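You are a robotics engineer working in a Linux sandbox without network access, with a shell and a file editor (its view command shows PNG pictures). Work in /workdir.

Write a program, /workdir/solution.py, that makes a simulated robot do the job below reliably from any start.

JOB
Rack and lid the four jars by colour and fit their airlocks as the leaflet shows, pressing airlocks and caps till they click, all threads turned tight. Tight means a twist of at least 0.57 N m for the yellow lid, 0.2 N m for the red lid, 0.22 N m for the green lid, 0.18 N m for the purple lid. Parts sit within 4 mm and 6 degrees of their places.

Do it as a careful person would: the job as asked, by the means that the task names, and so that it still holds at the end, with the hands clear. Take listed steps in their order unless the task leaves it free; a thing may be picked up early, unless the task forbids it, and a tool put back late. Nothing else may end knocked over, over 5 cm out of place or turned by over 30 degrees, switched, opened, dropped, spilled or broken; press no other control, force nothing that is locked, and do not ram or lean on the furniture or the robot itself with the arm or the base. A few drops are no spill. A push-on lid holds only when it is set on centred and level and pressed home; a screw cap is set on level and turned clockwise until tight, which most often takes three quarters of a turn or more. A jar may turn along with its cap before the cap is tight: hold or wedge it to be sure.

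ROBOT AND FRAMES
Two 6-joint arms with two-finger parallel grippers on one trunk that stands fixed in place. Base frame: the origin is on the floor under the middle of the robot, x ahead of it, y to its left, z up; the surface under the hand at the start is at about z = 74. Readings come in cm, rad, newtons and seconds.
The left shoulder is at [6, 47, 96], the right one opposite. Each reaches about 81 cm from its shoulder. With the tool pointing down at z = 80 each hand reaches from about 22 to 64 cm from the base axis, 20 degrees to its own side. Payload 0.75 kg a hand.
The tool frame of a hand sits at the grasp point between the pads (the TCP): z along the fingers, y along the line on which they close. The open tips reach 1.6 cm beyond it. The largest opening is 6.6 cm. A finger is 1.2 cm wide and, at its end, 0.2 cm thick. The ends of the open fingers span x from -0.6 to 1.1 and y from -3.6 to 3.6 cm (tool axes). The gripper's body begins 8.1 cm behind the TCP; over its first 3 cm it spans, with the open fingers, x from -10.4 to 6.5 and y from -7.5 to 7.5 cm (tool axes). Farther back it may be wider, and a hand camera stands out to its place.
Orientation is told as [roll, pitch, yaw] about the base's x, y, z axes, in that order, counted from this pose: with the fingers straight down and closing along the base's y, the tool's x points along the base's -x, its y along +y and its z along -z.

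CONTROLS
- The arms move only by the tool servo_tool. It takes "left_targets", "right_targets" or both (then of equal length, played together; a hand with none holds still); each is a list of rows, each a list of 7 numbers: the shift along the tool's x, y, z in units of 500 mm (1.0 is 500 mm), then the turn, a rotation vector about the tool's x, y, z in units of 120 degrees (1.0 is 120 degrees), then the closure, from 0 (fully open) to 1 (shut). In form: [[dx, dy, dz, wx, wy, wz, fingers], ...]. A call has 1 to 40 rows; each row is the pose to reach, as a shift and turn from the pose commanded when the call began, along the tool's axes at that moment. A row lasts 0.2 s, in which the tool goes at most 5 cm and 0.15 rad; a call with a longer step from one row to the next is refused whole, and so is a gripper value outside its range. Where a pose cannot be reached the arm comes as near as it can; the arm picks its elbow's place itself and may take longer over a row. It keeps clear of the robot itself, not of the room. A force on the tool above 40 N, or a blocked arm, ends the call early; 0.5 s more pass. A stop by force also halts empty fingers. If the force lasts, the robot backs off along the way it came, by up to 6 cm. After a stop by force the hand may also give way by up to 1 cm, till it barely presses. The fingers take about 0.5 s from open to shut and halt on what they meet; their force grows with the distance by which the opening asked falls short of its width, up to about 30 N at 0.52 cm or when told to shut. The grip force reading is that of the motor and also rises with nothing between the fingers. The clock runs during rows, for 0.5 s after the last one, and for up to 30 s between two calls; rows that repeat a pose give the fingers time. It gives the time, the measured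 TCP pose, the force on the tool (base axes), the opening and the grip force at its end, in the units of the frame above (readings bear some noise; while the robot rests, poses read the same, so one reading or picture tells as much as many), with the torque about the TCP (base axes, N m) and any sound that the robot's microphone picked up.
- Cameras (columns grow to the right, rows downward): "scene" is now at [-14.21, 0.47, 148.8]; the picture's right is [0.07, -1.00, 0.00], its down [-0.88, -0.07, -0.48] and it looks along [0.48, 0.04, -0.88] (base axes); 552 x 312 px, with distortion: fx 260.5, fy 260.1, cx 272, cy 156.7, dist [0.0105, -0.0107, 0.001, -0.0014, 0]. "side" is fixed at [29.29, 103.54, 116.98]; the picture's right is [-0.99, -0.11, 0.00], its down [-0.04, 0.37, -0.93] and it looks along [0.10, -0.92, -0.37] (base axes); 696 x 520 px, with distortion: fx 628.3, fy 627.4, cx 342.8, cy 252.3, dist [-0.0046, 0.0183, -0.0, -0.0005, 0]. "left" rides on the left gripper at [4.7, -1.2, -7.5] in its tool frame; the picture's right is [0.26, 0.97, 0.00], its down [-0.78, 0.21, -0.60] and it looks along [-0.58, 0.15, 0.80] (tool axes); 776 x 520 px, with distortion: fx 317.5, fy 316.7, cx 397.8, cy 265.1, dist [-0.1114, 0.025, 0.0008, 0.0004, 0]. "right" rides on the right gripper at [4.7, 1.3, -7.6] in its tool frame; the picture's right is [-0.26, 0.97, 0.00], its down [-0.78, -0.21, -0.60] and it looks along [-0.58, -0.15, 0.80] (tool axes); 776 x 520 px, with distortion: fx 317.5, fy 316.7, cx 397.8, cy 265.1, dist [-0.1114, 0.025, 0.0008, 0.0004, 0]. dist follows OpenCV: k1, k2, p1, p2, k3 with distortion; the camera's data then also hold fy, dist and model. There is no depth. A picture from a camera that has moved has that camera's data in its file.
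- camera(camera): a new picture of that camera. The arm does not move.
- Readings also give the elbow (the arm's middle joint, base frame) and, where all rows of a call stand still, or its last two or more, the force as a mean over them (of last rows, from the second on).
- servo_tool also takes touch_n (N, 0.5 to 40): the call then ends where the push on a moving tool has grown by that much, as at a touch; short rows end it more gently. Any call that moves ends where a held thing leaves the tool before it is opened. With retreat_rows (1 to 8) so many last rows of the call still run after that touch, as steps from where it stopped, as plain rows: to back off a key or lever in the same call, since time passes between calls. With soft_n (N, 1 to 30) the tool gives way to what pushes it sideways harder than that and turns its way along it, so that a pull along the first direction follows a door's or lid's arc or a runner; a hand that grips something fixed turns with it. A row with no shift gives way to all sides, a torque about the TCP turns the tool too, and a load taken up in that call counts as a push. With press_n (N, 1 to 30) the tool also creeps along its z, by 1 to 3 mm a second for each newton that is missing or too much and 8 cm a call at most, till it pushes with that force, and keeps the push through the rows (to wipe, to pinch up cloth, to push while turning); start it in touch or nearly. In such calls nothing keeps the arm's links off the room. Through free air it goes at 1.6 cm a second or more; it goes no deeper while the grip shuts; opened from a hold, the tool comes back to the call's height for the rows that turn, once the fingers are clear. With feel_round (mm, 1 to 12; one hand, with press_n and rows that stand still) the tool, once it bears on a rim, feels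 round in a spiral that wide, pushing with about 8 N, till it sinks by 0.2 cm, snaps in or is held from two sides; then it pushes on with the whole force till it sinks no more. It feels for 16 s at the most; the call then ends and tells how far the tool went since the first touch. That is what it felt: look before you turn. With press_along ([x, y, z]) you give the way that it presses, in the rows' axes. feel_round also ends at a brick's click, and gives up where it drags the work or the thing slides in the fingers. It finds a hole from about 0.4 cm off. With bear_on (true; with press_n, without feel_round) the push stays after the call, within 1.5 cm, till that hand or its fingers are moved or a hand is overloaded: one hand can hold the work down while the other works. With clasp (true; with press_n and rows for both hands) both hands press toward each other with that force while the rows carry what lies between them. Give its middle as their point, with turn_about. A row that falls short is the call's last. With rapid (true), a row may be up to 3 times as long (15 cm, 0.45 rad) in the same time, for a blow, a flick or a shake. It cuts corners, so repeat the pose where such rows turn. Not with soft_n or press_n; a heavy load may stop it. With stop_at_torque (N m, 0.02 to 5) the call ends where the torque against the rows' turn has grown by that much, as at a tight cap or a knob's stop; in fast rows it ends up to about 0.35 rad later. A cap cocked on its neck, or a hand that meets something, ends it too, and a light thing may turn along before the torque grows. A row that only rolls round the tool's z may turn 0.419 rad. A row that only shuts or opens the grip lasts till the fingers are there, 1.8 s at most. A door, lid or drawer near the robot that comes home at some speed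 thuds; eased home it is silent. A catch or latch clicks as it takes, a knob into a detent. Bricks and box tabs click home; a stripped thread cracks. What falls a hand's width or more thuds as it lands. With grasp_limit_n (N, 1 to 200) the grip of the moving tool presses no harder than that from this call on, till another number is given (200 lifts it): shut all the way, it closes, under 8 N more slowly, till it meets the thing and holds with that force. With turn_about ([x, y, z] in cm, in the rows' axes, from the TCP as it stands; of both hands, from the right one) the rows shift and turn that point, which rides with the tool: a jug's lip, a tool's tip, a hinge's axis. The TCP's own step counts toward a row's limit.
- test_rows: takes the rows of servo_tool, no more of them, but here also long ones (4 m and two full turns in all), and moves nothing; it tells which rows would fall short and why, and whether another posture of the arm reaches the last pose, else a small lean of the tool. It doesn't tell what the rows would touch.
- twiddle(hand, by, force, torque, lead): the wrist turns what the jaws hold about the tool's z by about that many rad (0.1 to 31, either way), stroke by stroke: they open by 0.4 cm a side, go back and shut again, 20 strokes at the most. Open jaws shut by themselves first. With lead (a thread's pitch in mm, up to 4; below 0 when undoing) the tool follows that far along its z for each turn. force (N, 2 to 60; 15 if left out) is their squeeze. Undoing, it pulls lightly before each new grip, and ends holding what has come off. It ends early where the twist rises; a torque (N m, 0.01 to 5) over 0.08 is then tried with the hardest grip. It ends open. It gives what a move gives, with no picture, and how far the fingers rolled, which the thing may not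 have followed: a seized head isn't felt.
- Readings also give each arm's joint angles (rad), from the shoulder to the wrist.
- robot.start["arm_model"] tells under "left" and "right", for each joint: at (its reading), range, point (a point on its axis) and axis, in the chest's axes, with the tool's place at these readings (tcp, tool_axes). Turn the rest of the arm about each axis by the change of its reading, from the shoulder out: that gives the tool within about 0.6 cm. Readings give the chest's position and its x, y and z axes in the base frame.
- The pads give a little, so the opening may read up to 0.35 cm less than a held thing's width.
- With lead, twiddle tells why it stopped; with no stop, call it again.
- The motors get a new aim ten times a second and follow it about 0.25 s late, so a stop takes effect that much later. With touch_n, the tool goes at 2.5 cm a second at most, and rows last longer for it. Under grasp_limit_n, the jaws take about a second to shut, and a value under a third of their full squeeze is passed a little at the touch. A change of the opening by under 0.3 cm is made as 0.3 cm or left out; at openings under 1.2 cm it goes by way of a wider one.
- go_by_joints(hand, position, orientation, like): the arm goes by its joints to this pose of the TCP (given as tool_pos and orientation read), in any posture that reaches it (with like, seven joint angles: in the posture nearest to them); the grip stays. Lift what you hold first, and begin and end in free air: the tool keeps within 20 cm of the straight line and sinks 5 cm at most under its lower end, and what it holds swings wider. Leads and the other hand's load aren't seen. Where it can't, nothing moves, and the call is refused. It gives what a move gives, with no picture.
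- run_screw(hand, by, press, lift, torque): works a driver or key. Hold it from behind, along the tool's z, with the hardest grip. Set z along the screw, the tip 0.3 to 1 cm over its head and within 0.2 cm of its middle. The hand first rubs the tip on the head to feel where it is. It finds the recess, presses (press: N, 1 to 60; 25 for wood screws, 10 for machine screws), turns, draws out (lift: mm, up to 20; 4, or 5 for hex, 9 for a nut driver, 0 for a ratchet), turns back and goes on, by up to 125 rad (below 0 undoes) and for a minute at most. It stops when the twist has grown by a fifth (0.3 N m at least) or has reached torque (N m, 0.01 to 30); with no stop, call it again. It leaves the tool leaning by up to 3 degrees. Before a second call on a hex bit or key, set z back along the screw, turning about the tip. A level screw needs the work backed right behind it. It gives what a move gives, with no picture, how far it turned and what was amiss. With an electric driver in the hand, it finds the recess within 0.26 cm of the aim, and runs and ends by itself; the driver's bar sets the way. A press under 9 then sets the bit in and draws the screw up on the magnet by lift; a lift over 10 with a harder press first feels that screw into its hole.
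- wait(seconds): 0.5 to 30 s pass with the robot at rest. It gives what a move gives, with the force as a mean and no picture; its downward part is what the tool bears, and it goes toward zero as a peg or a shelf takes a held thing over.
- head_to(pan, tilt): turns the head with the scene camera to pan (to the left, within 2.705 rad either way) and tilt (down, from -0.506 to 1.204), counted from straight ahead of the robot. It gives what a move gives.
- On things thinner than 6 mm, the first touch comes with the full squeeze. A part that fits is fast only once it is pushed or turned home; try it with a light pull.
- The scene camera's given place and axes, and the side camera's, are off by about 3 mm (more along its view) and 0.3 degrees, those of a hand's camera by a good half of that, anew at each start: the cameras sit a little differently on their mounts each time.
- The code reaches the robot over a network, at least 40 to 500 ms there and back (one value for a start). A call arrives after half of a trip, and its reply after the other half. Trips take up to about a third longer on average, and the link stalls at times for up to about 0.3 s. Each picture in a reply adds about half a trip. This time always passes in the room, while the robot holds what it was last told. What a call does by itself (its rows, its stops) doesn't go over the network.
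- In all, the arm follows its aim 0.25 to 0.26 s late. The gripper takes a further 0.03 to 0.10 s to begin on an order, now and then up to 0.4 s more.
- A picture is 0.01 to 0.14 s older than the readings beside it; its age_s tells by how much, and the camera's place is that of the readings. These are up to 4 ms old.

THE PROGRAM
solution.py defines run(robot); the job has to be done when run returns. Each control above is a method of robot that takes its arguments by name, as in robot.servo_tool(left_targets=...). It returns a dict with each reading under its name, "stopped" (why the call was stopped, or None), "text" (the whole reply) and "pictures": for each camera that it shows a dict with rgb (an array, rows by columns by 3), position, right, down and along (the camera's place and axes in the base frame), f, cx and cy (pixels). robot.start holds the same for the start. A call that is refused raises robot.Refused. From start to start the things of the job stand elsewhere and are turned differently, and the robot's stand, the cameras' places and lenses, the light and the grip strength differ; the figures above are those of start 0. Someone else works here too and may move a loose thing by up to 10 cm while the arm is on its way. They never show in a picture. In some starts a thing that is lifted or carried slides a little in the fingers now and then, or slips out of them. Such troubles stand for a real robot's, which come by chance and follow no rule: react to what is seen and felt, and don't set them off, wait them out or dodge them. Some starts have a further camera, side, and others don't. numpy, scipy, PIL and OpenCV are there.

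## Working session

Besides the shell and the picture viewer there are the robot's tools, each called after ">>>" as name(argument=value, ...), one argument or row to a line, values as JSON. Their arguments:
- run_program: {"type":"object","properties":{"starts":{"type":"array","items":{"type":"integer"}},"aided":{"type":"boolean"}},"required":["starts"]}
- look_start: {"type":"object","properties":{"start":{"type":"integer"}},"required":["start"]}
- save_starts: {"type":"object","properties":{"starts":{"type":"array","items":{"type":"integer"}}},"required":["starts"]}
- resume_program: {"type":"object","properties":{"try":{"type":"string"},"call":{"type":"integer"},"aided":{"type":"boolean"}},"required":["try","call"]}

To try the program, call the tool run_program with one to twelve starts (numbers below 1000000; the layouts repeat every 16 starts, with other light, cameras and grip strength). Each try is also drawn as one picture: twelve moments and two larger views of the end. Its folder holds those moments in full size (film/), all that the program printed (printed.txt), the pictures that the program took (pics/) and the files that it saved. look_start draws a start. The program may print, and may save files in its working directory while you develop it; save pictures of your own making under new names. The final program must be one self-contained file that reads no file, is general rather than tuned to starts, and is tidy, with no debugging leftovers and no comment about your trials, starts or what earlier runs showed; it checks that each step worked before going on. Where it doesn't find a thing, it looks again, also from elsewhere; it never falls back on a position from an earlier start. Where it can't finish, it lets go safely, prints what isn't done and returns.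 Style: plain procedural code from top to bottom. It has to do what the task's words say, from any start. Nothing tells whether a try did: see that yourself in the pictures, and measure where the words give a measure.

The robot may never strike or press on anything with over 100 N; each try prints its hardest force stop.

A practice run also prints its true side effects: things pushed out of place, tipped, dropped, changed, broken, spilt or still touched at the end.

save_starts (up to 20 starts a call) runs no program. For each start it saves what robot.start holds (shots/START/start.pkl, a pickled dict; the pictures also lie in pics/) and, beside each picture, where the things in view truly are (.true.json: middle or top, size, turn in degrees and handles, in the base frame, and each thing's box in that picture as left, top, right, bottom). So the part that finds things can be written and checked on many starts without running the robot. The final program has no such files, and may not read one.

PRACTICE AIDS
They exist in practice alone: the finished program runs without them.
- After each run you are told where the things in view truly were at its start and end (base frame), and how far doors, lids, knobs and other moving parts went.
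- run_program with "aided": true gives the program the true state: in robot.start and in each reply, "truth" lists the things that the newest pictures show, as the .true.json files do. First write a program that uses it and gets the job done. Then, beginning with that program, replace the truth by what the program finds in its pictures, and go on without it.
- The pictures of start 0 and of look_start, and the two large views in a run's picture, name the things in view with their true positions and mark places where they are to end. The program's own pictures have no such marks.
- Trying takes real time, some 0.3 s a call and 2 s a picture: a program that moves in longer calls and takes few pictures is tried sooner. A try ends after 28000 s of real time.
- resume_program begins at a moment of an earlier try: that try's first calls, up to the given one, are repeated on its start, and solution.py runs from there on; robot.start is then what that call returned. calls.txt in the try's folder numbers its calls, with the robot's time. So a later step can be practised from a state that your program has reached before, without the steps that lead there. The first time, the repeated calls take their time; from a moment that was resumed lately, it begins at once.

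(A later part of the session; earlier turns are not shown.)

>>> run_program(
  starts=[320,321,322,323,327,328,330,331,332,333,334,335],
  aided=true,
)

```text
start 320: the program ran to its end; ended at 1559 s after 863 calls; force stops 0; side effects: none; picture: runs/020_start320/film.png
truly, at the start (base frame, cm): jar rack middle [41.4, 13.1, 75.8], turned -85.0 degrees; yellow banded jar middle [48.4, 37.2, 80.5], turned -90.0 degrees; blue float middle [42.7, -20.2, 76.7], turned 79.0 degrees; red banded jar middle [49.5, 55.4, 80.5], turned -96.0 degrees; blue float middle [37.7, -18.7, 76.7], turned -25.0 degrees; green banded jar middle [39.6, 52.8, 80.5], turned -90.0 degrees; blue float middle [27.3, -10.5, 76.7], turned 173.0 degrees; purple banded jar middle [48.4, 45.0, 80.5], turned -90.0 degrees; blue float middle [42.5, -29.2, 76.7], turned -116.0 degrees; yellow lid middle [30.8, 45.0, 75.9], turned -90.0 degrees; clear airlock middle [48.1, -12.3, 79.8], turned -90.0 degrees; white dust cap middle [34.1, -12.3, 75.6], turned -90.0 degrees; red lid middle [39.6, 37.2, 75.9], turned -90.0 degrees; clear airlock middle [61.0, -22.1, 75.6], turned 172.0 degrees; white dust cap middle [29.6, -18.1, 75.6], turned -90.0 degrees; green lid middle [30.8, 37.2, 75.9], turned -90.0 degrees
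truly, at the end (base frame, cm): jar rack middle [40.8, 13.0, 75.8], turned -85.0 degrees; yellow banded jar middle [40.1, 26.4, 80.5], turned -154.0 degrees; blue float middle [41.0, 17.5, 90.2], turned 160.0 degrees; red banded jar middle [40.9, 17.6, 80.5], turned -152.0 degrees; blue float middle [41.9, 8.8, 90.2], turned -69.0 degrees; green banded jar middle [41.7, 8.7, 80.5], turned 166.0 degrees; blue float middle [40.2, 26.4, 90.2], turned -139.0 degrees; purple banded jar middle [42.4, -0.4, 80.5], turned -70.0 degrees; blue float middle [42.2, -0.6, 90.2], turned -143.0 degrees; yellow lid middle [40.1, 26.4, 85.7], turned -17.0 degrees; clear airlock middle [40.1, 26.4, 88.7], turned -101.0 degrees; white dust cap middle [41.7, 8.7, 92.9], turned -133.0 degrees; red lid middle [40.9, 17.6, 85.7], turned -173.0 degrees; clear airlock middle [42.4, -0.4, 88.7], turned 171.0 degrees; white dust cap middle [40.1, 26.4, 92.9], turned -70.0 degrees; green lid middle [41.7, 8.7, 85.7], turned -158.0 degrees

start 321: the program ran to its end; ended at 1714 s after 918 calls; force stops 1, the hardest at 40 N; side effects: none; picture: runs/020_start321/film.png
truly, at the start (base frame, cm): jar rack middle [49.1, 3.3, 75.8], turned -91.0 degrees; yellow banded jar middle [53.4, 27.2, 80.5], turned -90.0 degrees; blue float middle [43.1, -28.5, 76.7], turned -56.0 degrees; red banded jar middle [52.2, 46.3, 80.5], turned 17.0 degrees; blue float middle [38.8, -26.6, 76.7], turned 90.0 degrees; green banded jar middle [43.5, 44.1, 80.5], turned -107.0 degrees; blue float middle [46.9, -35.7, 76.7], turned -72.0 degrees; purple banded jar middle [65.8, 37.5, 76.7], turned -92.0 degrees; blue float middle [42.7, -39.2, 76.7], turned -23.0 degrees; yellow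 lid middle [41.2, 35.5, 75.9], turned -25.0 degrees; clear airlock middle [53.1, -22.3, 79.8], turned -90.0 degrees; white dust cap middle [39.7, -20.6, 75.6], turned 127.0 degrees; red lid middle [44.6, 27.2, 75.9], turned -90.0 degrees; clear airlock middle [53.1, -28.1, 79.8], turned -90.0 degrees; white dust cap middle [31.1, -28.7, 75.4], turned -160.0 degrees; green lid middle [35.8, 27.2, 75.9], turned -90.0 degrees
truly, at the end (base frame, cm): jar rack middle [48.7, 2.0, 75.8], turned -91.0 degrees; yellow banded jar middle [49.4, 15.6, 80.5], turned -118.0 degrees; blue float middle [49.5, 15.6, 90.2], turned 19.0 degrees; red banded jar middle [49.2, 6.4, 80.5], turned -45.0 degrees; blue float middle [48.8, -11.7, 90.2], turned 44.0 degrees; green banded jar middle [49.0, -2.7, 80.5], turned -82.0 degrees; blue float middle [49.2, 6.2, 90.2], turned -74.0 degrees; purple banded jar middle [49.0, -11.6, 80.5], turned -118.0 degrees; blue float middle [48.8, -2.6, 90.2], turned -38.0 degrees; yellow lid middle [49.4, 15.6, 85.7], turned -40.0 degrees; clear airlock middle [49.4, 15.6, 88.7], turned 14.0 degrees; white dust cap middle [49.0, -2.7, 92.9], turned 81.0 degrees; red lid middle [49.2, 6.4, 85.7], turned -116.0 degrees; clear airlock middle [49.2, 6.4, 88.7], turned -90.0 degrees; white dust cap middle [49.4, 15.6, 92.9], turned 65.0 degrees; green lid middle [49.0, -2.7, 85.7], turned -71.0 degrees

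start 322: the program ran to its end; ended at 2068 s after 1108 calls; force stops 0; side effects: none; picture: runs/020_start322/film.png
truly, at the start (base frame, cm): jar rack middle [50.4, 6.6, 75.8], turned -96.0 degrees; yellow banded jar middle [57.9, 33.9, 80.5], turned -87.0 degrees; blue float middle [53.2, -22.6, 76.7], turned -91.0 degrees; red banded jar middle [62.5, 56.0, 79.5], turned 50.0 degrees; blue float middle [46.3, -21.9, 76.7], turned 114.0 degrees; green banded jar middle [48.1, 48.9, 80.5], turned -87.0 degrees; blue float middle [38.8, -28.6, 76.7], turned 44.0 degrees; purple banded jar middle [59.9, 44.1, 80.5], turned -26.0 degrees; blue float middle [56.4, -39.0, 75.7], turned 124.0 degrees; yellow lid middle [39.0, 42.9, 75.9], turned 20.0 degrees; clear airlock middle [58.1, -17.3, 79.8], turned -90.0 degrees; white dust cap middle [44.1, -17.3, 75.6], turned -90.0 degrees; red lid middle [49.1, 33.3, 75.9], turned -87.0 degrees; clear airlock middle [62.3, -23.5, 76.6], turned 176.0 degrees; white dust cap middle [39.6, -23.1, 75.6], turned -90.0 degrees; green lid middle [40.3, 32.8, 75.9], turned -87.0 degrees
truly, at the end (base frame, cm): jar rack middle [49.9, 7.0, 75.8], turned -96.0 degrees; yellow banded jar middle [52.0, 20.3, 80.5], turned -101.0 degrees; blue float middle [50.9, 11.7, 90.2], turned -29.0 degrees; red banded jar middle [50.9, 11.4, 80.5], turned 14.0 degrees; blue float middle [52.1, 20.5, 90.2], turned 73.0 degrees; green banded jar middle [48.5, 1.3, 81.0], turned -62.0 degrees; blue float middle [38.7, -28.6, 76.7], turned 45.0 degrees; purple banded jar middle [48.8, -6.5, 80.5], turned -90.0 degrees; blue float middle [48.9, -6.4, 90.2], turned 117.0 degrees; yellow lid middle [52.0, 20.3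, 85.7], turned 16.0 degrees; clear airlock middle [52.0, 20.3, 88.7], turned -23.0 degrees; white dust cap middle [43.9, -17.3, 75.6], turned -90.0 degrees; red lid middle [50.9, 11.4, 85.7], turned 119.0 degrees; clear airlock middle [62.2, -23.5, 76.6], turned -2.0 degrees; white dust cap middle [48.8, -6.5, 92.9], turned -5.0 degrees; green lid middle [46.6, -0.3, 85.6], turned -48.0 degrees
Not done: the green jar, from its step 'jar' on.

start 323: the program ran to its end; ended at 1728 s after 934 calls; force stops 0; side effects: none; picture: runs/020_start323/film.png
truly, at the start (base frame, cm): jar rack middle [47.4, 2.8, 75.8], turned -87.0 degrees; yellow banded jar middle [53.0, 27.4, 80.5], turned -92.0 degrees; blue float middle [48.6, -34.9, 76.7], turned -92.0 degrees; red banded jar middle [61.4, 44.9, 79.5], turned 164.0 degrees; blue float middle [39.0, -27.5, 76.7], turned 158.0 degrees; green banded jar middle [43.8, 44.1, 80.5], turned -140.0 degrees; blue float middle [46.8, -24.1, 76.7], turned 39.0 degrees; purple banded jar middle [53.3, 35.2, 80.5], turned -92.0 degrees; blue float middle [52.5, -45.1, 75.1], turned -179.0 degrees; yellow lid middle [34.2, 35.6, 75.9], turned -101.0 degrees; clear airlock middle [53.1, -22.3, 79.8], turned -90.0 degrees; white dust cap middle [39.1, -22.3, 75.6], turned -90.0 degrees; red lid middle [44.0, 33.1, 75.9], turned 70.0 degrees; clear airlock middle [53.1, -28.1, 79.8], turned -90.0 degrees; white dust cap middle [30.9, -25.4, 75.3], turned 47.0 degrees; green lid middle [35.4, 28.0, 75.9], turned -92.0 degrees
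truly, at the end (base frame, cm): jar rack middle [46.9, 1.5, 75.8], turned -87.0 degrees; yellow banded jar middle [46.8, 15.1, 80.5], turned -113.0 degrees; blue float middle [48.2, -12.0, 90.2], turned -29.0 degrees; red banded jar middle [47.2, 6.2, 80.5], turned 125.0 degrees; blue float middle [47.3, 6.2, 90.2], turned 116.0 degrees; green banded jar middle [47.8, -3.0, 80.5], turned -164.0 degrees; blue float middle [47.8, -3.0, 90.2], turned 117.0 degrees; purple banded jar middle [48.1, -12.0, 80.5], turned -89.0 degrees; blue float middle [47.1, 15.0, 90.2], turned 72.0 degrees; yellow lid middle [46.8, 15.1, 85.7], turned -175.0 degrees; clear airlock middle [46.8, 15.1, 88.7], turned 18.0 degrees; white dust cap middle [46.8, 15.1, 92.9], turned 152.0 degrees; red lid middle [47.2, 6.2, 85.7], turned -74.0 degrees; clear airlock middle [47.8, -3.0, 88.7], turned -12.0 degrees; white dust cap middle [47.2, 6.2, 92.9], turned -94.0 degrees; green lid middle [47.8, -3.0, 85.7], turned 158.0 degrees

start 327: the program ran to its end; ended at 1664 s after 875 calls; force stops 0; side effects: none; picture: runs/020_start327/film.png
truly, at the start (base frame, cm): jar rack middle [48.7, 2.8, 75.8], turned -91.0 degrees; yellow banded jar middle [53.4, 27.2, 80.5], turned -90.0 degrees; blue float middle [45.1, -22.3, 76.7], turned -90.0 degrees; red banded jar middle [66.8, 40.7, 76.8], turned 89.0 degrees; blue float middle [59.3, -31.3, 75.1], turned -90.0 degrees; green banded jar middle [44.6, 42.8, 80.5], turned -90.0 degrees; blue float middle [44.8, -28.4, 76.7], turned -8.0 degrees; purple banded jar middle [53.4, 35.0, 80.5], turned -90.0 degrees; blue float middle [39.4, -42.5, 76.7], turned -44.0 degrees; yellow lid middle [35.8, 35.0,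 75.9], turned -90.0 degrees; clear airlock middle [53.1, -22.3, 79.8], turned -90.0 degrees; white dust cap middle [37.2, -23.5, 75.6], turned -61.0 degrees; red lid middle [44.6, 27.2, 75.9], turned -90.0 degrees; clear airlock middle [53.1, -28.1, 79.8], turned -90.0 degrees; white dust cap middle [32.3, -30.7, 75.6], turned 61.0 degrees; green lid middle [35.8, 27.2, 75.9], turned -90.0 degrees
truly, at the end (base frame, cm): jar rack middle [48.2, 0.7, 75.8], turned -91.0 degrees; yellow banded jar middle [49.0, 14.3, 80.5], turned -116.0 degrees; blue float middle [49.0, 14.2, 90.2], turned -116.0 degrees; red banded jar middle [48.7, 5.2, 80.5], turned 61.0 degrees; blue float middle [48.5, -12.6, 90.2], turned -32.0 degrees; green banded jar middle [48.6, -3.7, 80.5], turned -166.0 degrees; blue float middle [48.5, 5.2, 90.2], turned -43.0 degrees; purple banded jar middle [48.4, -12.7, 80.5], turned -78.0 degrees; blue float middle [48.5, -3.6, 90.2], turned 75.0 degrees; yellow lid middle [49.0, 14.3, 85.7], turned 78.0 degrees; clear airlock middle [49.0, 14.3, 88.7], turned -2.0 degrees; white dust cap middle [49.0, 14.3, 92.9], turned -108.0 degrees; red lid middle [48.7, 5.2, 85.7], turned -117.0 degrees; clear airlock middle [48.6, -3.7, 88.7], turned -17.0 degrees; white dust cap middle [48.6, -3.7, 92.9], turned 165.0 degrees; green lid middle [48.6, -3.7, 85.7], turned -87.0 degrees

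start 328: the program ran to its end; ended at 1855 s after 910 calls; force stops 1, the hardest at 40 N; side effects: none; picture: runs/020_start328/film.png
truly, at the start (base frame, cm): jar rack middle [49.6, 12.0, 75.8], turned -90.0 degrees; yellow banded jar middle [53.4, 37.2, 80.5], turned -90.0 degrees; blue float middle [47.6, -24.8, 76.7], turned 76.0 degrees; red banded jar middle [67.4, 52.3, 76.8], turned -89.0 degrees; blue float middle [47.1, -14.3, 76.7], turned -132.0 degrees; green banded jar middle [44.5, 48.2, 80.5], turned -89.0 degrees; blue float middle [32.5, -11.3, 76.7], turned -157.0 degrees; purple banded jar middle [53.4, 45.0, 80.5], turned -90.0 degrees; blue float middle [41.7, -31.0, 76.7], turned 153.0 degrees; yellow lid middle [35.8, 45.0, 75.9], turned -90.0 degrees; clear airlock middle [53.1, -12.3, 79.8], turned -90.0 degrees; white dust cap middle [40.9, -12.4, 75.6], turned 125.0 degrees; red lid middle [44.6, 37.2, 75.9], turned -90.0 degrees; clear airlock middle [53.1, -18.1, 79.8], turned -90.0 degrees; white dust cap middle [34.6, -18.1, 75.6], turned -90.0 degrees; green lid middle [35.8, 37.2, 75.9], turned -90.0 degrees
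truly, at the end (base frame, cm): jar rack middle [49.1, 12.2, 75.8], turned -90.0 degrees; yellow banded jar middle [49.6, 25.7, 80.5], turned -162.0 degrees; blue float middle [49.7, 16.4, 90.2], turned 55.0 degrees; red banded jar middle [49.7, 16.7, 80.5], turned -162.0 degrees; blue float middle [49.5, 7.5, 90.2], turned -165.0 degrees; green banded jar middle [49.6, 7.8, 80.5], turned 176.0 degrees; blue float middle [49.7, -1.3, 90.2], turned 158.0 degrees; purple banded jar middle [49.7, -1.3, 80.5], turned -110.0 degrees; blue float middle [49.5, 25.9, 90.2], turned 37.0 degrees; yellow lid middle [49.6, 25.7, 85.7], turned -179.0 degrees; clear airlock middle [49.6, 25.7, 88.7], turned -45.0 degrees; white dust cap middle [49.7, 16.7, 92.9], turned 49.0 degrees; red lid middle [49.7, 16.7, 85.7], turned 31.0 degrees; clear airlock middle [49.7, 16.7, 88.7], turned -15.0 degrees; white dust cap middle [49.6, 25.7, 92.9], turned -108.0 degrees; green lid middle [49.6, 7.8, 85.7], turned -134.0 degrees

start 330: the program ran to its end; ended at 1757 s after 912 calls; force stops 1, the hardest at 40 N; side effects: none; picture: runs/020_start330/film.png
truly, at the start (base frame, cm): jar rack middle [39.9, 7.3, 75.8], turned -76.0 degrees; yellow banded jar middle [48.4, 32.2, 80.5], turned -90.0 degrees; blue float middle [40.1, -17.3, 76.7], turned -90.0 degrees; red banded jar middle [51.7, 48.2, 80.5], turned -80.0 degrees; blue float middle [32.6, -15.2, 76.7], turned 27.0 degrees; green banded jar middle [39.6, 47.8, 80.5], turned -90.0 degrees; blue float middle [27.0, -27.9, 76.7], turned 99.0 degrees; purple banded jar middle [48.4, 40.0, 80.5], turned -90.0 degrees; blue float middle [44.1, -37.0, 76.7], turned 50.0 degrees; yellow lid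 middle [30.8, 40.0, 75.9], turned -90.0 degrees; clear airlock middle [48.1, -17.3, 79.8], turned -90.0 degrees; white dust cap middle [35.0, -20.8, 75.6], turned 83.0 degrees; red lid middle [39.9, 38.3, 75.9], turned 40.0 degrees; clear airlock middle [51.9, -23.6, 76.6], turned 173.0 degrees; white dust cap middle [29.6, -23.1, 75.6], turned -90.0 degrees; green lid middle [31.0, 33.3, 75.9], turned -92.0 degrees
truly, at the end (base frame, cm): jar rack middle [39.2, 7.6, 75.8], turned -76.0 degrees; yellow banded jar middle [36.4, 20.8, 80.5], turned -90.0 degrees; blue float middle [38.7, 11.7, 90.2], turned -122.0 degrees; red banded jar middle [38.7, 12.0, 80.5], turned -123.0 degrees; blue float middle [36.1, 20.9, 90.2], turned -39.0 degrees; green banded jar middle [40.7, 3.3, 80.5], turned 0.0 degrees; blue float middle [40.7, 3.3, 90.2], turned 53.0 degrees; purple banded jar middle [43.0, -5.5, 80.5], turned -169.0 degrees; blue float middle [43.0, -5.8, 90.2], turned -101.0 degrees; yellow lid middle [36.4, 20.8, 85.7], turned -59.0 degrees; clear airlock middle [38.7, 12.0, 88.7], turned -107.0 degrees; white dust cap middle [40.7, 3.3, 92.9], turned -113.0 degrees; red lid middle [38.7, 12.0, 85.7], turned 173.0 degrees; clear airlock middle [43.0, -5.5, 88.7], turned -162.0 degrees; white dust cap middle [43.0, -5.5, 92.9], turned -150.0 degrees; green lid middle [40.7, 3.3, 85.7], turned -16.0 degrees

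start 331: the program ran to its end; ended at 1538 s after 934 calls; force stops 0; side effects: none; picture: runs/020_start331/film.png
truly, at the start (base frame, cm): jar rack middle [40.6, 8.3, 75.8], turned -88.0 degrees; yellow banded jar middle [48.4, 32.2, 80.5], turned -90.0 degrees; blue float middle [41.4, -16.2, 76.7], turned 32.0 degrees; red banded jar middle [61.4, 52.5, 76.8], turned -68.0 degrees; blue float middle [41.5, -28.4, 76.7], turned -134.0 degrees; green banded jar middle [39.6, 41.8, 80.5], turned -2.0 degrees; blue float middle [24.8, -29.2, 75.1], turned -87.0 degrees; purple banded jar middle [48.4, 40.0, 80.5], turned -90.0 degrees; blue float middle [54.1, -37.7, 75.7], turned -163.0 degrees; yellow lid middle [30.8, 40.0, 75.9], turned -90.0 degrees; clear airlock middle [48.1, -17.3, 79.8], turned -90.0 degrees; white dust cap middle [34.1, -17.3, 75.6], turned -90.0 degrees; red lid middle [39.8, 33.9, 75.9], turned 41.0 degrees; clear airlock middle [48.1, -23.1, 79.8], turned -90.0 degrees; white dust cap middle [29.6, -23.1, 75.6], turned -90.0 degrees; green lid middle [30.8, 32.2, 75.9], turned -90.0 degrees
truly, at the end (base frame, cm): jar rack middle [39.9, 8.3, 75.8], turned -89.0 degrees; yellow banded jar middle [40.3, 21.9, 80.5], turned -95.0 degrees; blue float middle [40.6, 12.8, 90.2], turned -14.0 degrees; red banded jar middle [40.4, 12.8, 80.5], turned -66.0 degrees; blue float middle [40.3, 3.8, 90.2], turned -164.0 degrees; green banded jar middle [40.5, 3.9, 80.5], turned 58.0 degrees; blue float middle [40.6, -5.2, 90.2], turned 104.0 degrees; purple banded jar middle [40.7, -5.2, 80.5], turned -76.0 degrees; blue float middle [40.3, 21.6, 90.2], turned -178.0 degrees; yellow lid middle [40.3, 21.9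, 85.7], turned 109.0 degrees; clear airlock middle [40.3, 21.9, 88.7], turned -59.0 degrees; white dust cap middle [40.4, 12.8, 92.9], turned -135.0 degrees; red lid middle [40.4, 12.8, 85.7], turned 45.0 degrees; clear airlock middle [40.4, 12.8, 88.7], turned -1.0 degrees; white dust cap middle [40.7, -5.2, 92.9], turned -162.0 degrees; green lid middle [40.5, 3.9, 85.7], turned -59.0 degrees

start 332: the program ran to its end; ended at 1445 s after 870 calls; force stops 0; side effects: none; picture: runs/020_start332/film.png
truly, at the start (base frame, cm): jar rack middle [44.7, 1.3, 75.8], turned -93.0 degrees; yellow banded jar middle [53.4, 27.2, 80.5], turned -90.0 degrees; blue float middle [40.2, -27.4, 76.7], turned 115.0 degrees; red banded jar middle [55.3, 43.3, 80.5], turned -22.0 degrees; blue float middle [59.9, -31.0, 75.1], turned 96.0 degrees; green banded jar middle [41.8, 55.1, 76.8], turned 2.0 degrees; blue float middle [44.2, -32.2, 76.7], turned 66.0 degrees; purple banded jar middle [53.4, 35.0, 80.5], turned -90.0 degrees; blue float middle [30.5, -34.4, 75.7], turned -141.0 degrees; yellow lid middle [35.8, 35.0, 75.9], turned -90.0 degrees; clear airlock middle [53.1, -22.3, 79.8], turned -90.0 degrees; white dust cap middle [39.1, -22.3, 75.6], turned -90.0 degrees; red lid middle [43.1, 32.9, 75.9], turned 113.0 degrees; clear airlock middle [53.1, -28.1, 79.8], turned -90.0 degrees; white dust cap middle [33.0, -26.5, 75.6], turned -163.0 degrees; green lid middle [35.8, 27.2, 75.9], turned -90.0 degrees
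truly, at the end (base frame, cm): jar rack middle [44.1, 0.5, 75.8], turned -94.0 degrees; yellow banded jar middle [45.5, 13.9, 80.5], turned -118.0 degrees; blue float middle [45.2, 4.9, 90.2], turned -156.0 degrees; red banded jar middle [45.1, 5.0, 80.5], turned -69.0 degrees; blue float middle [43.8, -13.0, 90.2], turned -173.0 degrees; green banded jar middle [44.5, -4.1, 80.5], turned -100.0 degrees; blue float middle [45.4, 14.1, 90.2], turned 10.0 degrees; purple banded jar middle [43.8, -13.1, 80.5], turned -109.0 degrees; blue float middle [44.6, -4.1, 90.2], turned -24.0 degrees; yellow lid middle [45.5, 13.9, 85.7], turned -90.0 degrees; clear airlock middle [45.5, 13.9, 88.7], turned -123.0 degrees; white dust cap middle [44.5, -4.1, 92.9], turned -137.0 degrees; red lid middle [45.1, 5.0, 85.7], turned -37.0 degrees; clear airlock middle [45.1, 5.0, 88.7], turned -3.0 degrees; white dust cap middle [43.8, -13.1, 92.9], turned 133.0 degrees; green lid middle [44.5, -4.1, 85.7], turned 120.0 degrees

start 333: the program ran to its end; ended at 1555 s after 856 calls; force stops 0; side effects: none; picture: runs/020_start333/film.png
truly, at the start (base frame, cm): jar rack middle [48.6, 2.5, 75.8], turned -90.0 degrees; yellow banded jar middle [52.8, 27.3, 80.5], turned -90.0 degrees; blue float middle [41.6, -28.3, 76.7], turned 90.0 degrees; red banded jar middle [52.1, 46.3, 80.5], turned 103.0 degrees; blue float middle [32.4, -34.9, 76.7], turned 85.0 degrees; green banded jar middle [43.8, 45.9, 80.5], turned -86.0 degrees; blue float middle [45.1, -33.9, 76.7], turned -90.0 degrees; purple banded jar middle [52.8, 35.1, 80.5], turned -90.0 degrees; blue float middle [46.8, -40.8, 76.7], turned 25.0 degrees; yellow lid middle [34.1, 38.0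, 75.9], turned 62.0 degrees; clear airlock middle [53.1, -22.3, 79.8], turned -90.0 degrees; white dust cap middle [39.1, -22.3, 75.6], turned -90.0 degrees; red lid middle [44.0, 29.9, 75.9], turned 140.0 degrees; clear airlock middle [53.1, -28.1, 79.8], turned -90.0 degrees; white dust cap middle [34.6, -28.1, 75.6], turned -90.0 degrees; green lid middle [33.2, 27.2, 75.9], turned 84.0 degrees
truly, at the end (base frame, cm): jar rack middle [48.2, 1.1, 75.8], turned -90.0 degrees; yellow banded jar middle [48.9, 14.6, 80.5], turned -110.0 degrees; blue float middle [48.8, -3.3, 90.2], turned 62.0 degrees; red banded jar middle [48.8, 5.6, 80.5], turned 61.0 degrees; blue float middle [48.8, -12.3, 90.2], turned -163.0 degrees; green banded jar middle [49.0, -3.3, 80.5], turned -142.0 degrees; blue float middle [48.5, 5.6, 90.2], turned 17.0 degrees; purple banded jar middle [48.7, -12.4, 80.5], turned -114.0 degrees; blue float middle [49.1, 14.5, 90.2], turned 28.0 degrees; yellow lid middle [48.9, 14.6, 85.7], turned 63.0 degrees; clear airlock middle [48.9, 14.6, 88.7], turned 1.0 degrees; white dust cap middle [49.0, -3.3, 92.9], turned -134.0 degrees; red lid middle [48.8, 5.6, 85.7], turned -4.0 degrees; clear airlock middle [48.8, 5.6, 88.7], turned -90.0 degrees; white dust cap middle [48.7, -12.4, 92.9], turned 59.0 degrees; green lid middle [49.0, -3.3, 85.7], turned 118.0 degrees

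start 334: the program ran to its end; ended at 1837 s after 889 calls; force stops 0; side effects: none; picture: runs/020_start334/film.png
truly, at the start (base frame, cm): jar rack middle [49.6, -3.0, 75.8], turned -90.0 degrees; yellow banded jar middle [53.4, 22.2, 80.5], turned -90.0 degrees; blue float middle [32.7, -26.1, 76.7], turned -83.0 degrees; red banded jar middle [57.3, 40.7, 80.5], turned -123.0 degrees; blue float middle [45.1, -33.1, 76.7], turned -90.0 degrees; green banded jar middle [42.0, 41.0, 80.5], turned 136.0 degrees; blue float middle [44.3, -40.1, 76.7], turned -75.0 degrees; purple banded jar middle [66.3, 25.7, 76.8], turned 94.0 degrees; blue float middle [53.8, -50.9, 75.1], turned 177.0 degrees; yellow lid middle [35.8, 30.0, 75.9], turned -90.0 degrees; clear airlock middle [53.1, -27.3, 79.8], turned -90.0 degrees; white dust cap middle [39.1, -27.3, 75.6], turned -90.0 degrees; red lid middle [45.1, 26.0, 75.9], turned -80.0 degrees; clear airlock middle [53.1, -33.1, 79.8], turned -90.0 degrees; white dust cap middle [37.3, -33.1, 75.6], turned -171.0 degrees; green lid middle [35.8, 22.2, 75.9], turned -90.0 degrees
truly, at the end (base frame, cm): jar rack middle [49.1, -2.1, 75.8], turned -90.0 degrees; yellow banded jar middle [49.6, 11.3, 80.5], turned -126.0 degrees; blue float middle [49.7, -6.7, 90.2], turned -130.0 degrees; red banded jar middle [49.7, 2.4, 80.5], turned 99.0 degrees; blue float middle [49.8, 11.1, 90.2], turned -120.0 degrees; green banded jar middle [49.6, -6.6, 80.5], turned 137.0 degrees; blue float middle [49.6, 2.5, 90.2], turned -91.0 degrees; purple banded jar middle [49.6, -15.6, 80.5], turned -156.0 degrees; blue float middle [49.6, -15.4, 90.2], turned -149.0 degrees; yellow lid middle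 [49.6, 11.3, 85.7], turned -161.0 degrees; clear airlock middle [49.6, 11.3, 88.7], turned 0.0 degrees; white dust cap middle [49.6, 11.3, 92.9], turned -121.0 degrees; red lid middle [49.7, 2.4, 85.7], turned 58.0 degrees; clear airlock middle [49.7, 2.4, 88.7], turned -89.0 degrees; white dust cap middle [49.7, 2.4, 92.9], turned -47.0 degrees; green lid middle [49.6, -6.6, 85.7], turned -134.0 degrees

start 335: the program ran to its end; ended at 1770 s after 984 calls; force stops 0; side effects: none; picture: runs/020_start335/film.png
truly, at the start (base frame, cm): jar rack middle [45.8, 7.4, 75.8], turned -101.0 degrees; yellow banded jar middle [53.3, 33.9, 80.5], turned -87.0 degrees; blue float middle [47.0, -18.4, 76.7], turned -58.0 degrees; red banded jar middle [59.5, 48.8, 79.5], turned 1.0 degrees; blue float middle [29.9, -18.4, 75.1], turned -88.0 degrees; green banded jar middle [43.7, 49.0, 80.5], turned -87.0 degrees; blue float middle [39.4, -24.4, 76.7], turned 92.0 degrees; purple banded jar middle [52.9, 41.7, 80.5], turned -87.0 degrees; blue float middle [55.9, -33.0, 76.7], turned 179.0 degrees; yellow lid middle [35.3, 40.7, 75.9], turned -87.0 degrees; clear airlock middle [53.1, -17.3, 79.8], turned -90.0 degrees; white dust cap middle [41.3, -15.5, 75.6], turned 169.0 degrees; red lid middle [44.5, 33.4, 75.9], turned -87.0 degrees; clear airlock middle [53.1, -23.1, 79.8], turned -90.0 degrees; white dust cap middle [34.6, -23.1, 75.6], turned -90.0 degrees; green lid middle [35.7, 32.9, 75.9], turned -87.0 degrees
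truly, at the end (base frame, cm): jar rack middle [45.1, 8.0, 75.8], turned -102.0 degrees; yellow banded jar middle [48.7, 21.0, 80.5], turned -109.0 degrees; blue float middle [46.8, 12.1, 90.2], turned -90.0 degrees; red banded jar middle [46.6, 12.3, 80.5], turned -54.0 degrees; blue float middle [42.6, -4.9, 90.2], turned -179.0 degrees; green banded jar middle [44.7, 3.7, 80.5], turned 93.0 degrees; blue float middle [48.9, 20.8, 90.2], turned -58.0 degrees; purple banded jar middle [42.7, -5.1, 80.5], turned -56.0 degrees; yellow lid middle [48.7, 21.0, 85.7], turned -95.0 degrees; clear airlock middle [48.7, 21.0, 88.7], turned -117.0 degrees; white dust cap middle [42.7, -5.1, 92.9], turned 122.0 degrees; red lid middle [46.6, 12.3, 85.7], turned -111.0 degrees; clear airlock middle [46.6, 12.3, 88.7], turned -29.0 degrees; white dust cap middle [44.7, 3.7, 92.9], turned -164.0 degrees; green lid middle [44.7, 3.7, 85.7], turned 132.0 degrees; clear airlock middle [44.7, 3.7, 88.7], turned -105.0 degrees
```

```bash
cd /workdir && ls && ./an.py 20 2>&1 | tail -60
```

```text
an.py
boxpose.py
chk.py
dev.py
ed.py
ex
exp.sh
fin.sh
kin0.py
lst.py
mont.py
o.py
pics
runs
s.py
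shots
solution.py
src
src_014
src_015b
src_019
src_020
src_old
start0
t1.py
t10.py
t11.py
t12.py
t13.py
t14.py
t15.py
t16.py
t17.py
t18.py
t19.py
t2.py
t20.py
t21.py
t22.py
t23.py
t24.py
t25.py
t26.py
t27.py
t28.py
t29.py
t3.py
t30.py
t31.py
t32.py
t33.py
t34.py
t35.py
t36.py
t37.py
t38.py
t39.py
t4.py
t40.py
t41.py
t42.py
t43.py
t44.py
t45.py
t46.py
t47.py
t48.py
t49.py
t5.py
t50.py
t50b.py
t51.py
t52.py
t53.py
t53b.py
t54.py
t55.py
t56.py
t57.py
t58.py
t59.py
t6.py
t60.py
t61.py
t62.py
t63.py
t7.py
t8.py
t9.py
v
== 320: 277:tw6 0.87-0.93; 334:tw7 0.42-0.51; 389:tw4 0.44-0.49; 443:tw4 0.79-0.82; 532:via airlock4; 576:via airlock1; 798:via cap1; 819:enter cap1 17c; 1559s END [None, None, None, None]
== 321: 25:lose purplejar; 125:via purplejar; 168:enter purplejar 39c; 338:tw4 0.77-0.82; 395:tw8 0.42-0.44; 451:tw4 0.43-0.47; 509:tw7 0.68-0.83; 551:follow ; 632:via airlock3; 672:lose float1; 808:enter cap4 17c; 863:via cap2; 1714s END [None, None, None, None]
== 322: 14:lose float3; 80:lose greenjar; 80:reach_round greenjar; 83:nopick; 286:tw5 0.87-0.89; 342:tw8 0.41-0.51; 384:!!!! stopped in row 6 (left hand): the hel; 384:follow ; 384:lose greenjar; 406:sits_in greenlid; 406:run_down greenlid; 408:lose greenlid; 418:lose greenjar; 511:search 234s False; 524:lose greenjar; 524:nopick; 537:lose greenjar; 537:nopick; 555:shut ; 558:nopick; 568:shut ; 571:nopick; 573:lose greenjar; 573:nopick; 588:lose greenjar; 588:nopick; 606:shut ; 609:nopick; 617:shut ; 620:nopick; 622:lose greenjar; 622:nopick; 636:lose greenjar; 636:nopick; ...2068s END [None, None, 'jar', None]
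== 323: 12:lose airlock2; 275:tw5 0.79-0.81; 333:tw9 0.62-0.68; 395:tw9 0.55-0.67; 450:tw7 0.38-0.66; 560:via airlock4; 705:enter cap4 63c FAIL; 768:via cap4; 779:lose cap4; 779:nopick; 835:enter cap3 17c; 1728s END [None, None, None, None]
== 327: 45:lose redjar; 121:via redjar; 294:tw5 0.78-0.9; 351:tw9 0.51-0.68; 413:tw8 0.48-0.5; 468:tw8 0.43-0.52; 677:via float4; 723:enter cap1 35c; 777:enter cap2 17c; 1664s END [None, None, None, None]
== 328: 25:lose redjar; 132:via redjar; 308:tw4 0.78-0.85; 364:tw8 0.5-0.65; 417:tw4 0.42-0.47; 473:tw5 0.39-0.4; 567:follow ; 612:via airlock3; 657:via float3; 838:enter cap3 17c; 1855s END [None, None, None, None]
== 330: 61:enter purplejar 19c; 285:tw7 0.78-0.81; 342:tw8 0.48-0.5; 402:tw7 0.45-0.46; 463:tw9 0.48-0.56; 551:via airlock2; 597:via airlock3; 635:lose float3; 745:enter cap1 44c; 791:follow ; 806:enter cap3 17c; 842:enter cap4 17c; 1757s END [None, None, None, None]
== 331: 132:via redjar; 310:tw11 0.82-0.95; 367:tw7 0.42-0.44; 424:tw9 0.58-0.64; 484:tw8 0.4-0.4; 643:enter float4 21c; 721:via float3; 768:enter cap2 53c; 865:enter cap4 17c; 1538s END [None, None, None, None]
== 332: 123:via greenjar; 286:tw7 0.84-0.86; 345:tw10 0.47-0.49; 405:tw7 0.42-0.5; 466:tw9 0.43-0.52; 497:enter airlock3 19c; 618:lose float1; 693:via float4; 740:enter cap4 17c; 776:enter cap1 17c; 1445s END [None, None, None, None]
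== 333: 14:lose airlock2; 132:enter yellowjar 16c; 165:enter purplelid 17c; 289:tw7 0.8-0.85; 346:tw8 0.61-0.63; 408:tw9 0.72-0.77; 464:tw8 0.74-0.8; 555:lose airlock4; 558:enter airlock2 18c; 721:via cap2; 1554s END [None, None, None, None]
== 334: 137:via purplejar; 226:enter greenlid 17c; 335:tw13 0.82-0.88; 394:tw6 0.43-0.45; 456:tw12 0.52-0.55; 509:tw7 0.49-0.59; 620:via airlock3; 1837s END [None, None, None, None]
== 335: 149:enter purplelid 17c; 275:tw8 0.78-0.8; 331:tw8 0.51-0.79; 387:tw5 0.45-0.47; 449:tw11 0.72-0.72; 562:enter airlock3 50c; 630:via airlock4; 678:via float2; 723:via float1; 793:via float3; 836:via cap2; 911:enter cap3 17c; 1770s END [None, None, None, None]
```

```bash
cd /workdir && wc -l src/*.py && cat o.py | head -40 && ./o.py 20 322 | wc
```

```text
   150 src/a_basics.py
   110 src/b_shapes.py
   258 src/c_vision.py
   235 src/d_world.py
   387 src/e_find.py
   135 src/f_motion.py
   141 src/g_space.py
   191 src/h_look.py
   173 src/i_plan.py
   603 src/j_job.py
    37 src/k.py
    80 src/x_dev.py
  2500 total
#!/usr/bin/env python3
"""o.py run start [from to] [-l]  compact log"""
import sys,re
a=[x for x in sys.argv[1:] if x[0]!='-'];L='-l' in sys.argv
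lo,hi=(int(a[2]),int(a[3])) if len(a)>2 else (0,99999)
for l in open(f'/workdir/runs/{int(a[0]):03d}_start{a[1]}/out.txt'):
    m=re.match(r'\s*(\d+)\s+(\d+)( +)(.*)',l)
    if not m:
        if hi==99999 and ('Error' in l or 'solution.py' in l and ', in g' not in l): print(l.strip()[-60:])
        continue
    c,t,sp,s=m.groups()
    if not lo<=int(c)<=hi: continue
    if not L:
        if s.startswith(('look','<best_grasp','>enter','>put','refit','<accept')) or re.search(r'^<(sits_in|enter|put|float_is_in|press_home).*= True',s) or s.startswith('shut True') or re.search(r'<pick.*= (left|right)',s) or ('sits_in' in s and '0.85 = False' in s): continue
        s=re.sub(r' m\d\.\d\d s\d\.\d\d','',s)
    if s.startswith('<best_place'): s='place'+s[s.rindex('='):]
    if s.startswith('<accept'): s='found'+s[len(s)//2+4:-7]
    s=re.sub(r'(\d\d\.\d)\d',r'\1',s).replace('0.','.') if 0 else re.sub(r'(\d\d\.\d)\d',r'\1',s)
    print(c,t,re.sub(r' +',' ',s)[:170])
    243    1803   13416
```

```bash
cd /workdir && ./o.py 20 322 365 660
```

```text
383 663 >tighten_with_both_hands left green jar(32.3,3.37,80.5) t0 err(0.02,0.01,-0.03) T0 green lid(32.3,3.36,85.7) t0 err(0.03,0.01,-0.03) T0
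384 663 !! stopped in row 6 (left hand): the held thing left the tool; the commanded pose is now the measured one [] [[2.1, -4.2, 1.3], [0.0, -0.3, -0.2]]
384 665 <follow 1 0.00 = False
384 665 <lose green jar(32.2,3.50,84.0) t0 = None
384 665 >fit_one jar
384 665 >search 
389 675 <search = True
389 675 >bring green jar(32.3,3.63,80.5) t0 err(0.04,0.07,-0.03) T0 @rack(32.4,3.47,80.5) t0 
391 680 >screw_tight green
406 717 <sits_in green lid(32.3,3.55,85.8) t0 @green jar(32.4,3.48,86.2) t0 1.00 0.55 = False
406 717 <run_down left green lid(32.3,3.55,85.8) t0 @green jar(32.4,3.48,86.2) t0 3.30 = False
406 717 >fit_one lid
406 717 >bring green lid(32.3,3.55,85.8) t0 @green jar(32.3,3.55,86.2) t0 
408 722 <lose green lid(32.3,3.55,85.8) t0 = None
408 722 >fit_one lid
408 722 >search 
418 747 <lose green jar(32.3,3.58,80.5) t0 err(1.19,1.49,-0.50) T28 = None
429 769 <lose green jar(31.1,2.15,81.2) t25 err(-0.04,0.07,0.20) T28 = None
505 937 <lose green jar(31.2,2.25,81.2) t27 err(0.01,0.18,0.18) T28 = None
511 956 <search = False
511 956 >fit_one jar
511 956 >search 
522 978 <search = True
522 978 >bring green jar(31.2,2.11,80.7) t30 err(0.00,0.04,-0.23) T28 @rack(32.4,3.48,80.5) t0 
524 982 <lose green jar(31.2,2.12,80.7) t30 err(0.02,0.03,-0.23) T28 = None
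524 982 <pick green jar(31.2,2.12,80.7) t30 err(0.02,0.03,-0.23) T28 = None
524 982 >fit_one jar
524 982 >search 
535 1005 <search = True
535 1005 >bring green jar(31.2,2.11,80.8) t30 err(-0.01,0.04,-0.23) T28 @rack(32.5,3.49,80.5) t0 
537 1009 <lose green jar(31.2,2.12,80.8) t30 err(0.00,0.03,-0.22) T28 = None
537 1009 <pick green jar(31.2,2.12,80.8) t30 err(0.00,0.03,-0.22) T28 = None
537 1009 >fit_one jar
537 1009 >search 
548 1032 <search = True
548 1032 >bring green jar(31.2,2.12,80.7) t29 err(-0.01,0.04,-0.23) T28 @rack(32.5,3.49,80.5) t0 
555 1043 shut False 5.19 30.2
558 1046 <pick green jar(31.2,2.17,80.9) t29 err(0.06,0.08,-0.11) T28 = None
558 1046 >fit_one jar
558 1046 >bring green jar(31.2,2.17,80.9) t29 err(0.06,0.08,-0.11) T28 @rack(32.4,3.50,80.5) t0 
568 1068 shut False 5.13 30.1
571 1071 <pick green jar(31.2,2.19,80.9) t29 err(0.05,0.06,-0.11) T28 = None
571 1071 >fit_one jar
571 1071 >bring green jar(31.2,2.19,80.9) t29 err(0.05,0.06,-0.11) T28 @rack(32.5,3.54,80.5) t0 
573 1075 <lose green jar(31.2,2.19,80.9) t29 err(0.05,0.06,-0.10) T28 = None
573 1075 <pick green jar(31.2,2.19,80.9) t29 err(0.05,0.06,-0.10) T28 = None
573 1075 >fit_one jar
573 1075 >search 
584 1098 <search = True
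584 1098 >bring green jar(31.2,2.15,80.8) t30 err(0.01,0.05,-0.17) T28 @rack(32.5,3.51,80.5) t0 
588 1111 <lose green jar(31.2,2.16,80.8) t30 err(0.01,0.05,-0.17) T28 = None
588 1111 <pick green jar(31.2,2.16,80.8) t30 err(0.01,0.05,-0.17) T28 = None
588 1111 >fit_one jar
588 1111 >search 
599 1135 <search = True
599 1135 >bring green jar(31.2,2.14,80.8) t30 err(-0.00,0.03,-0.21) T28 @rack(32.5,3.52,80.5) t0 
606 1146 shut False 5.1 29.5
609 1149 <pick green jar(31.2,2.18,80.9) t29 err(0.03,-0.02,-0.10) T28 = None
609 1149 >fit_one jar
609 1149 >bring green jar(31.2,2.18,80.9) t29 err(0.03,-0.02,-0.10) T28 @rack(32.5,3.52,80.5) t0 
617 1161 shut False 5.19 30.3
620 1164 <pick green jar(31.2,2.19,80.9) t29 err(0.04,-0.03,-0.10) T28 = None
620 1164 >fit_one jar
620 1164 >bring green jar(31.2,2.19,80.9) t29 err(0.04,-0.03,-0.10) T28 @rack(32.4,3.53,80.5) t0 
622 1168 <lose green jar(31.2,2.19,80.9) t29 err(0.04,-0.03,-0.10) T28 = None
622 1168 <pick green jar(31.2,2.19,80.9) t29 err(0.04,-0.03,-0.10) T28 = None
622 1168 >fit_one jar
622 1168 >search 
633 1191 <search = True
633 1191 >bring green jar(31.2,2.17,80.8) t30 err(-0.02,-0.04,-0.15) T28 @rack(32.5,3.52,80.5) t0 
636 1202 <lose green jar(31.2,2.16,80.8) t30 err(-0.02,-0.04,-0.15) T28 = None
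636 1202 <pick green jar(31.2,2.16,80.8) t30 err(-0.02,-0.04,-0.15) T28 = None
636 1202 >fit_one jar
636 1202 >search 
647 1225 <search = True
647 1225 >bring green jar(31.2,2.15,80.8) t30 err(-0.03,-0.06,-0.18) T28 @rack(32.5,3.52,80.5) t0 
654 1236 shut False 5.19 30.5
657 1239 <pick green jar(31.2,2.21,80.9) t29 err(0.03,-0.01,-0.04) T28 = None
657 1239 >fit_one jar
657 1239 >bring green jar(31.2,2.21,80.9) t29 err(0.03,-0.01,-0.04) T28 @rack(32.4,3.52,80.5) t0 
```

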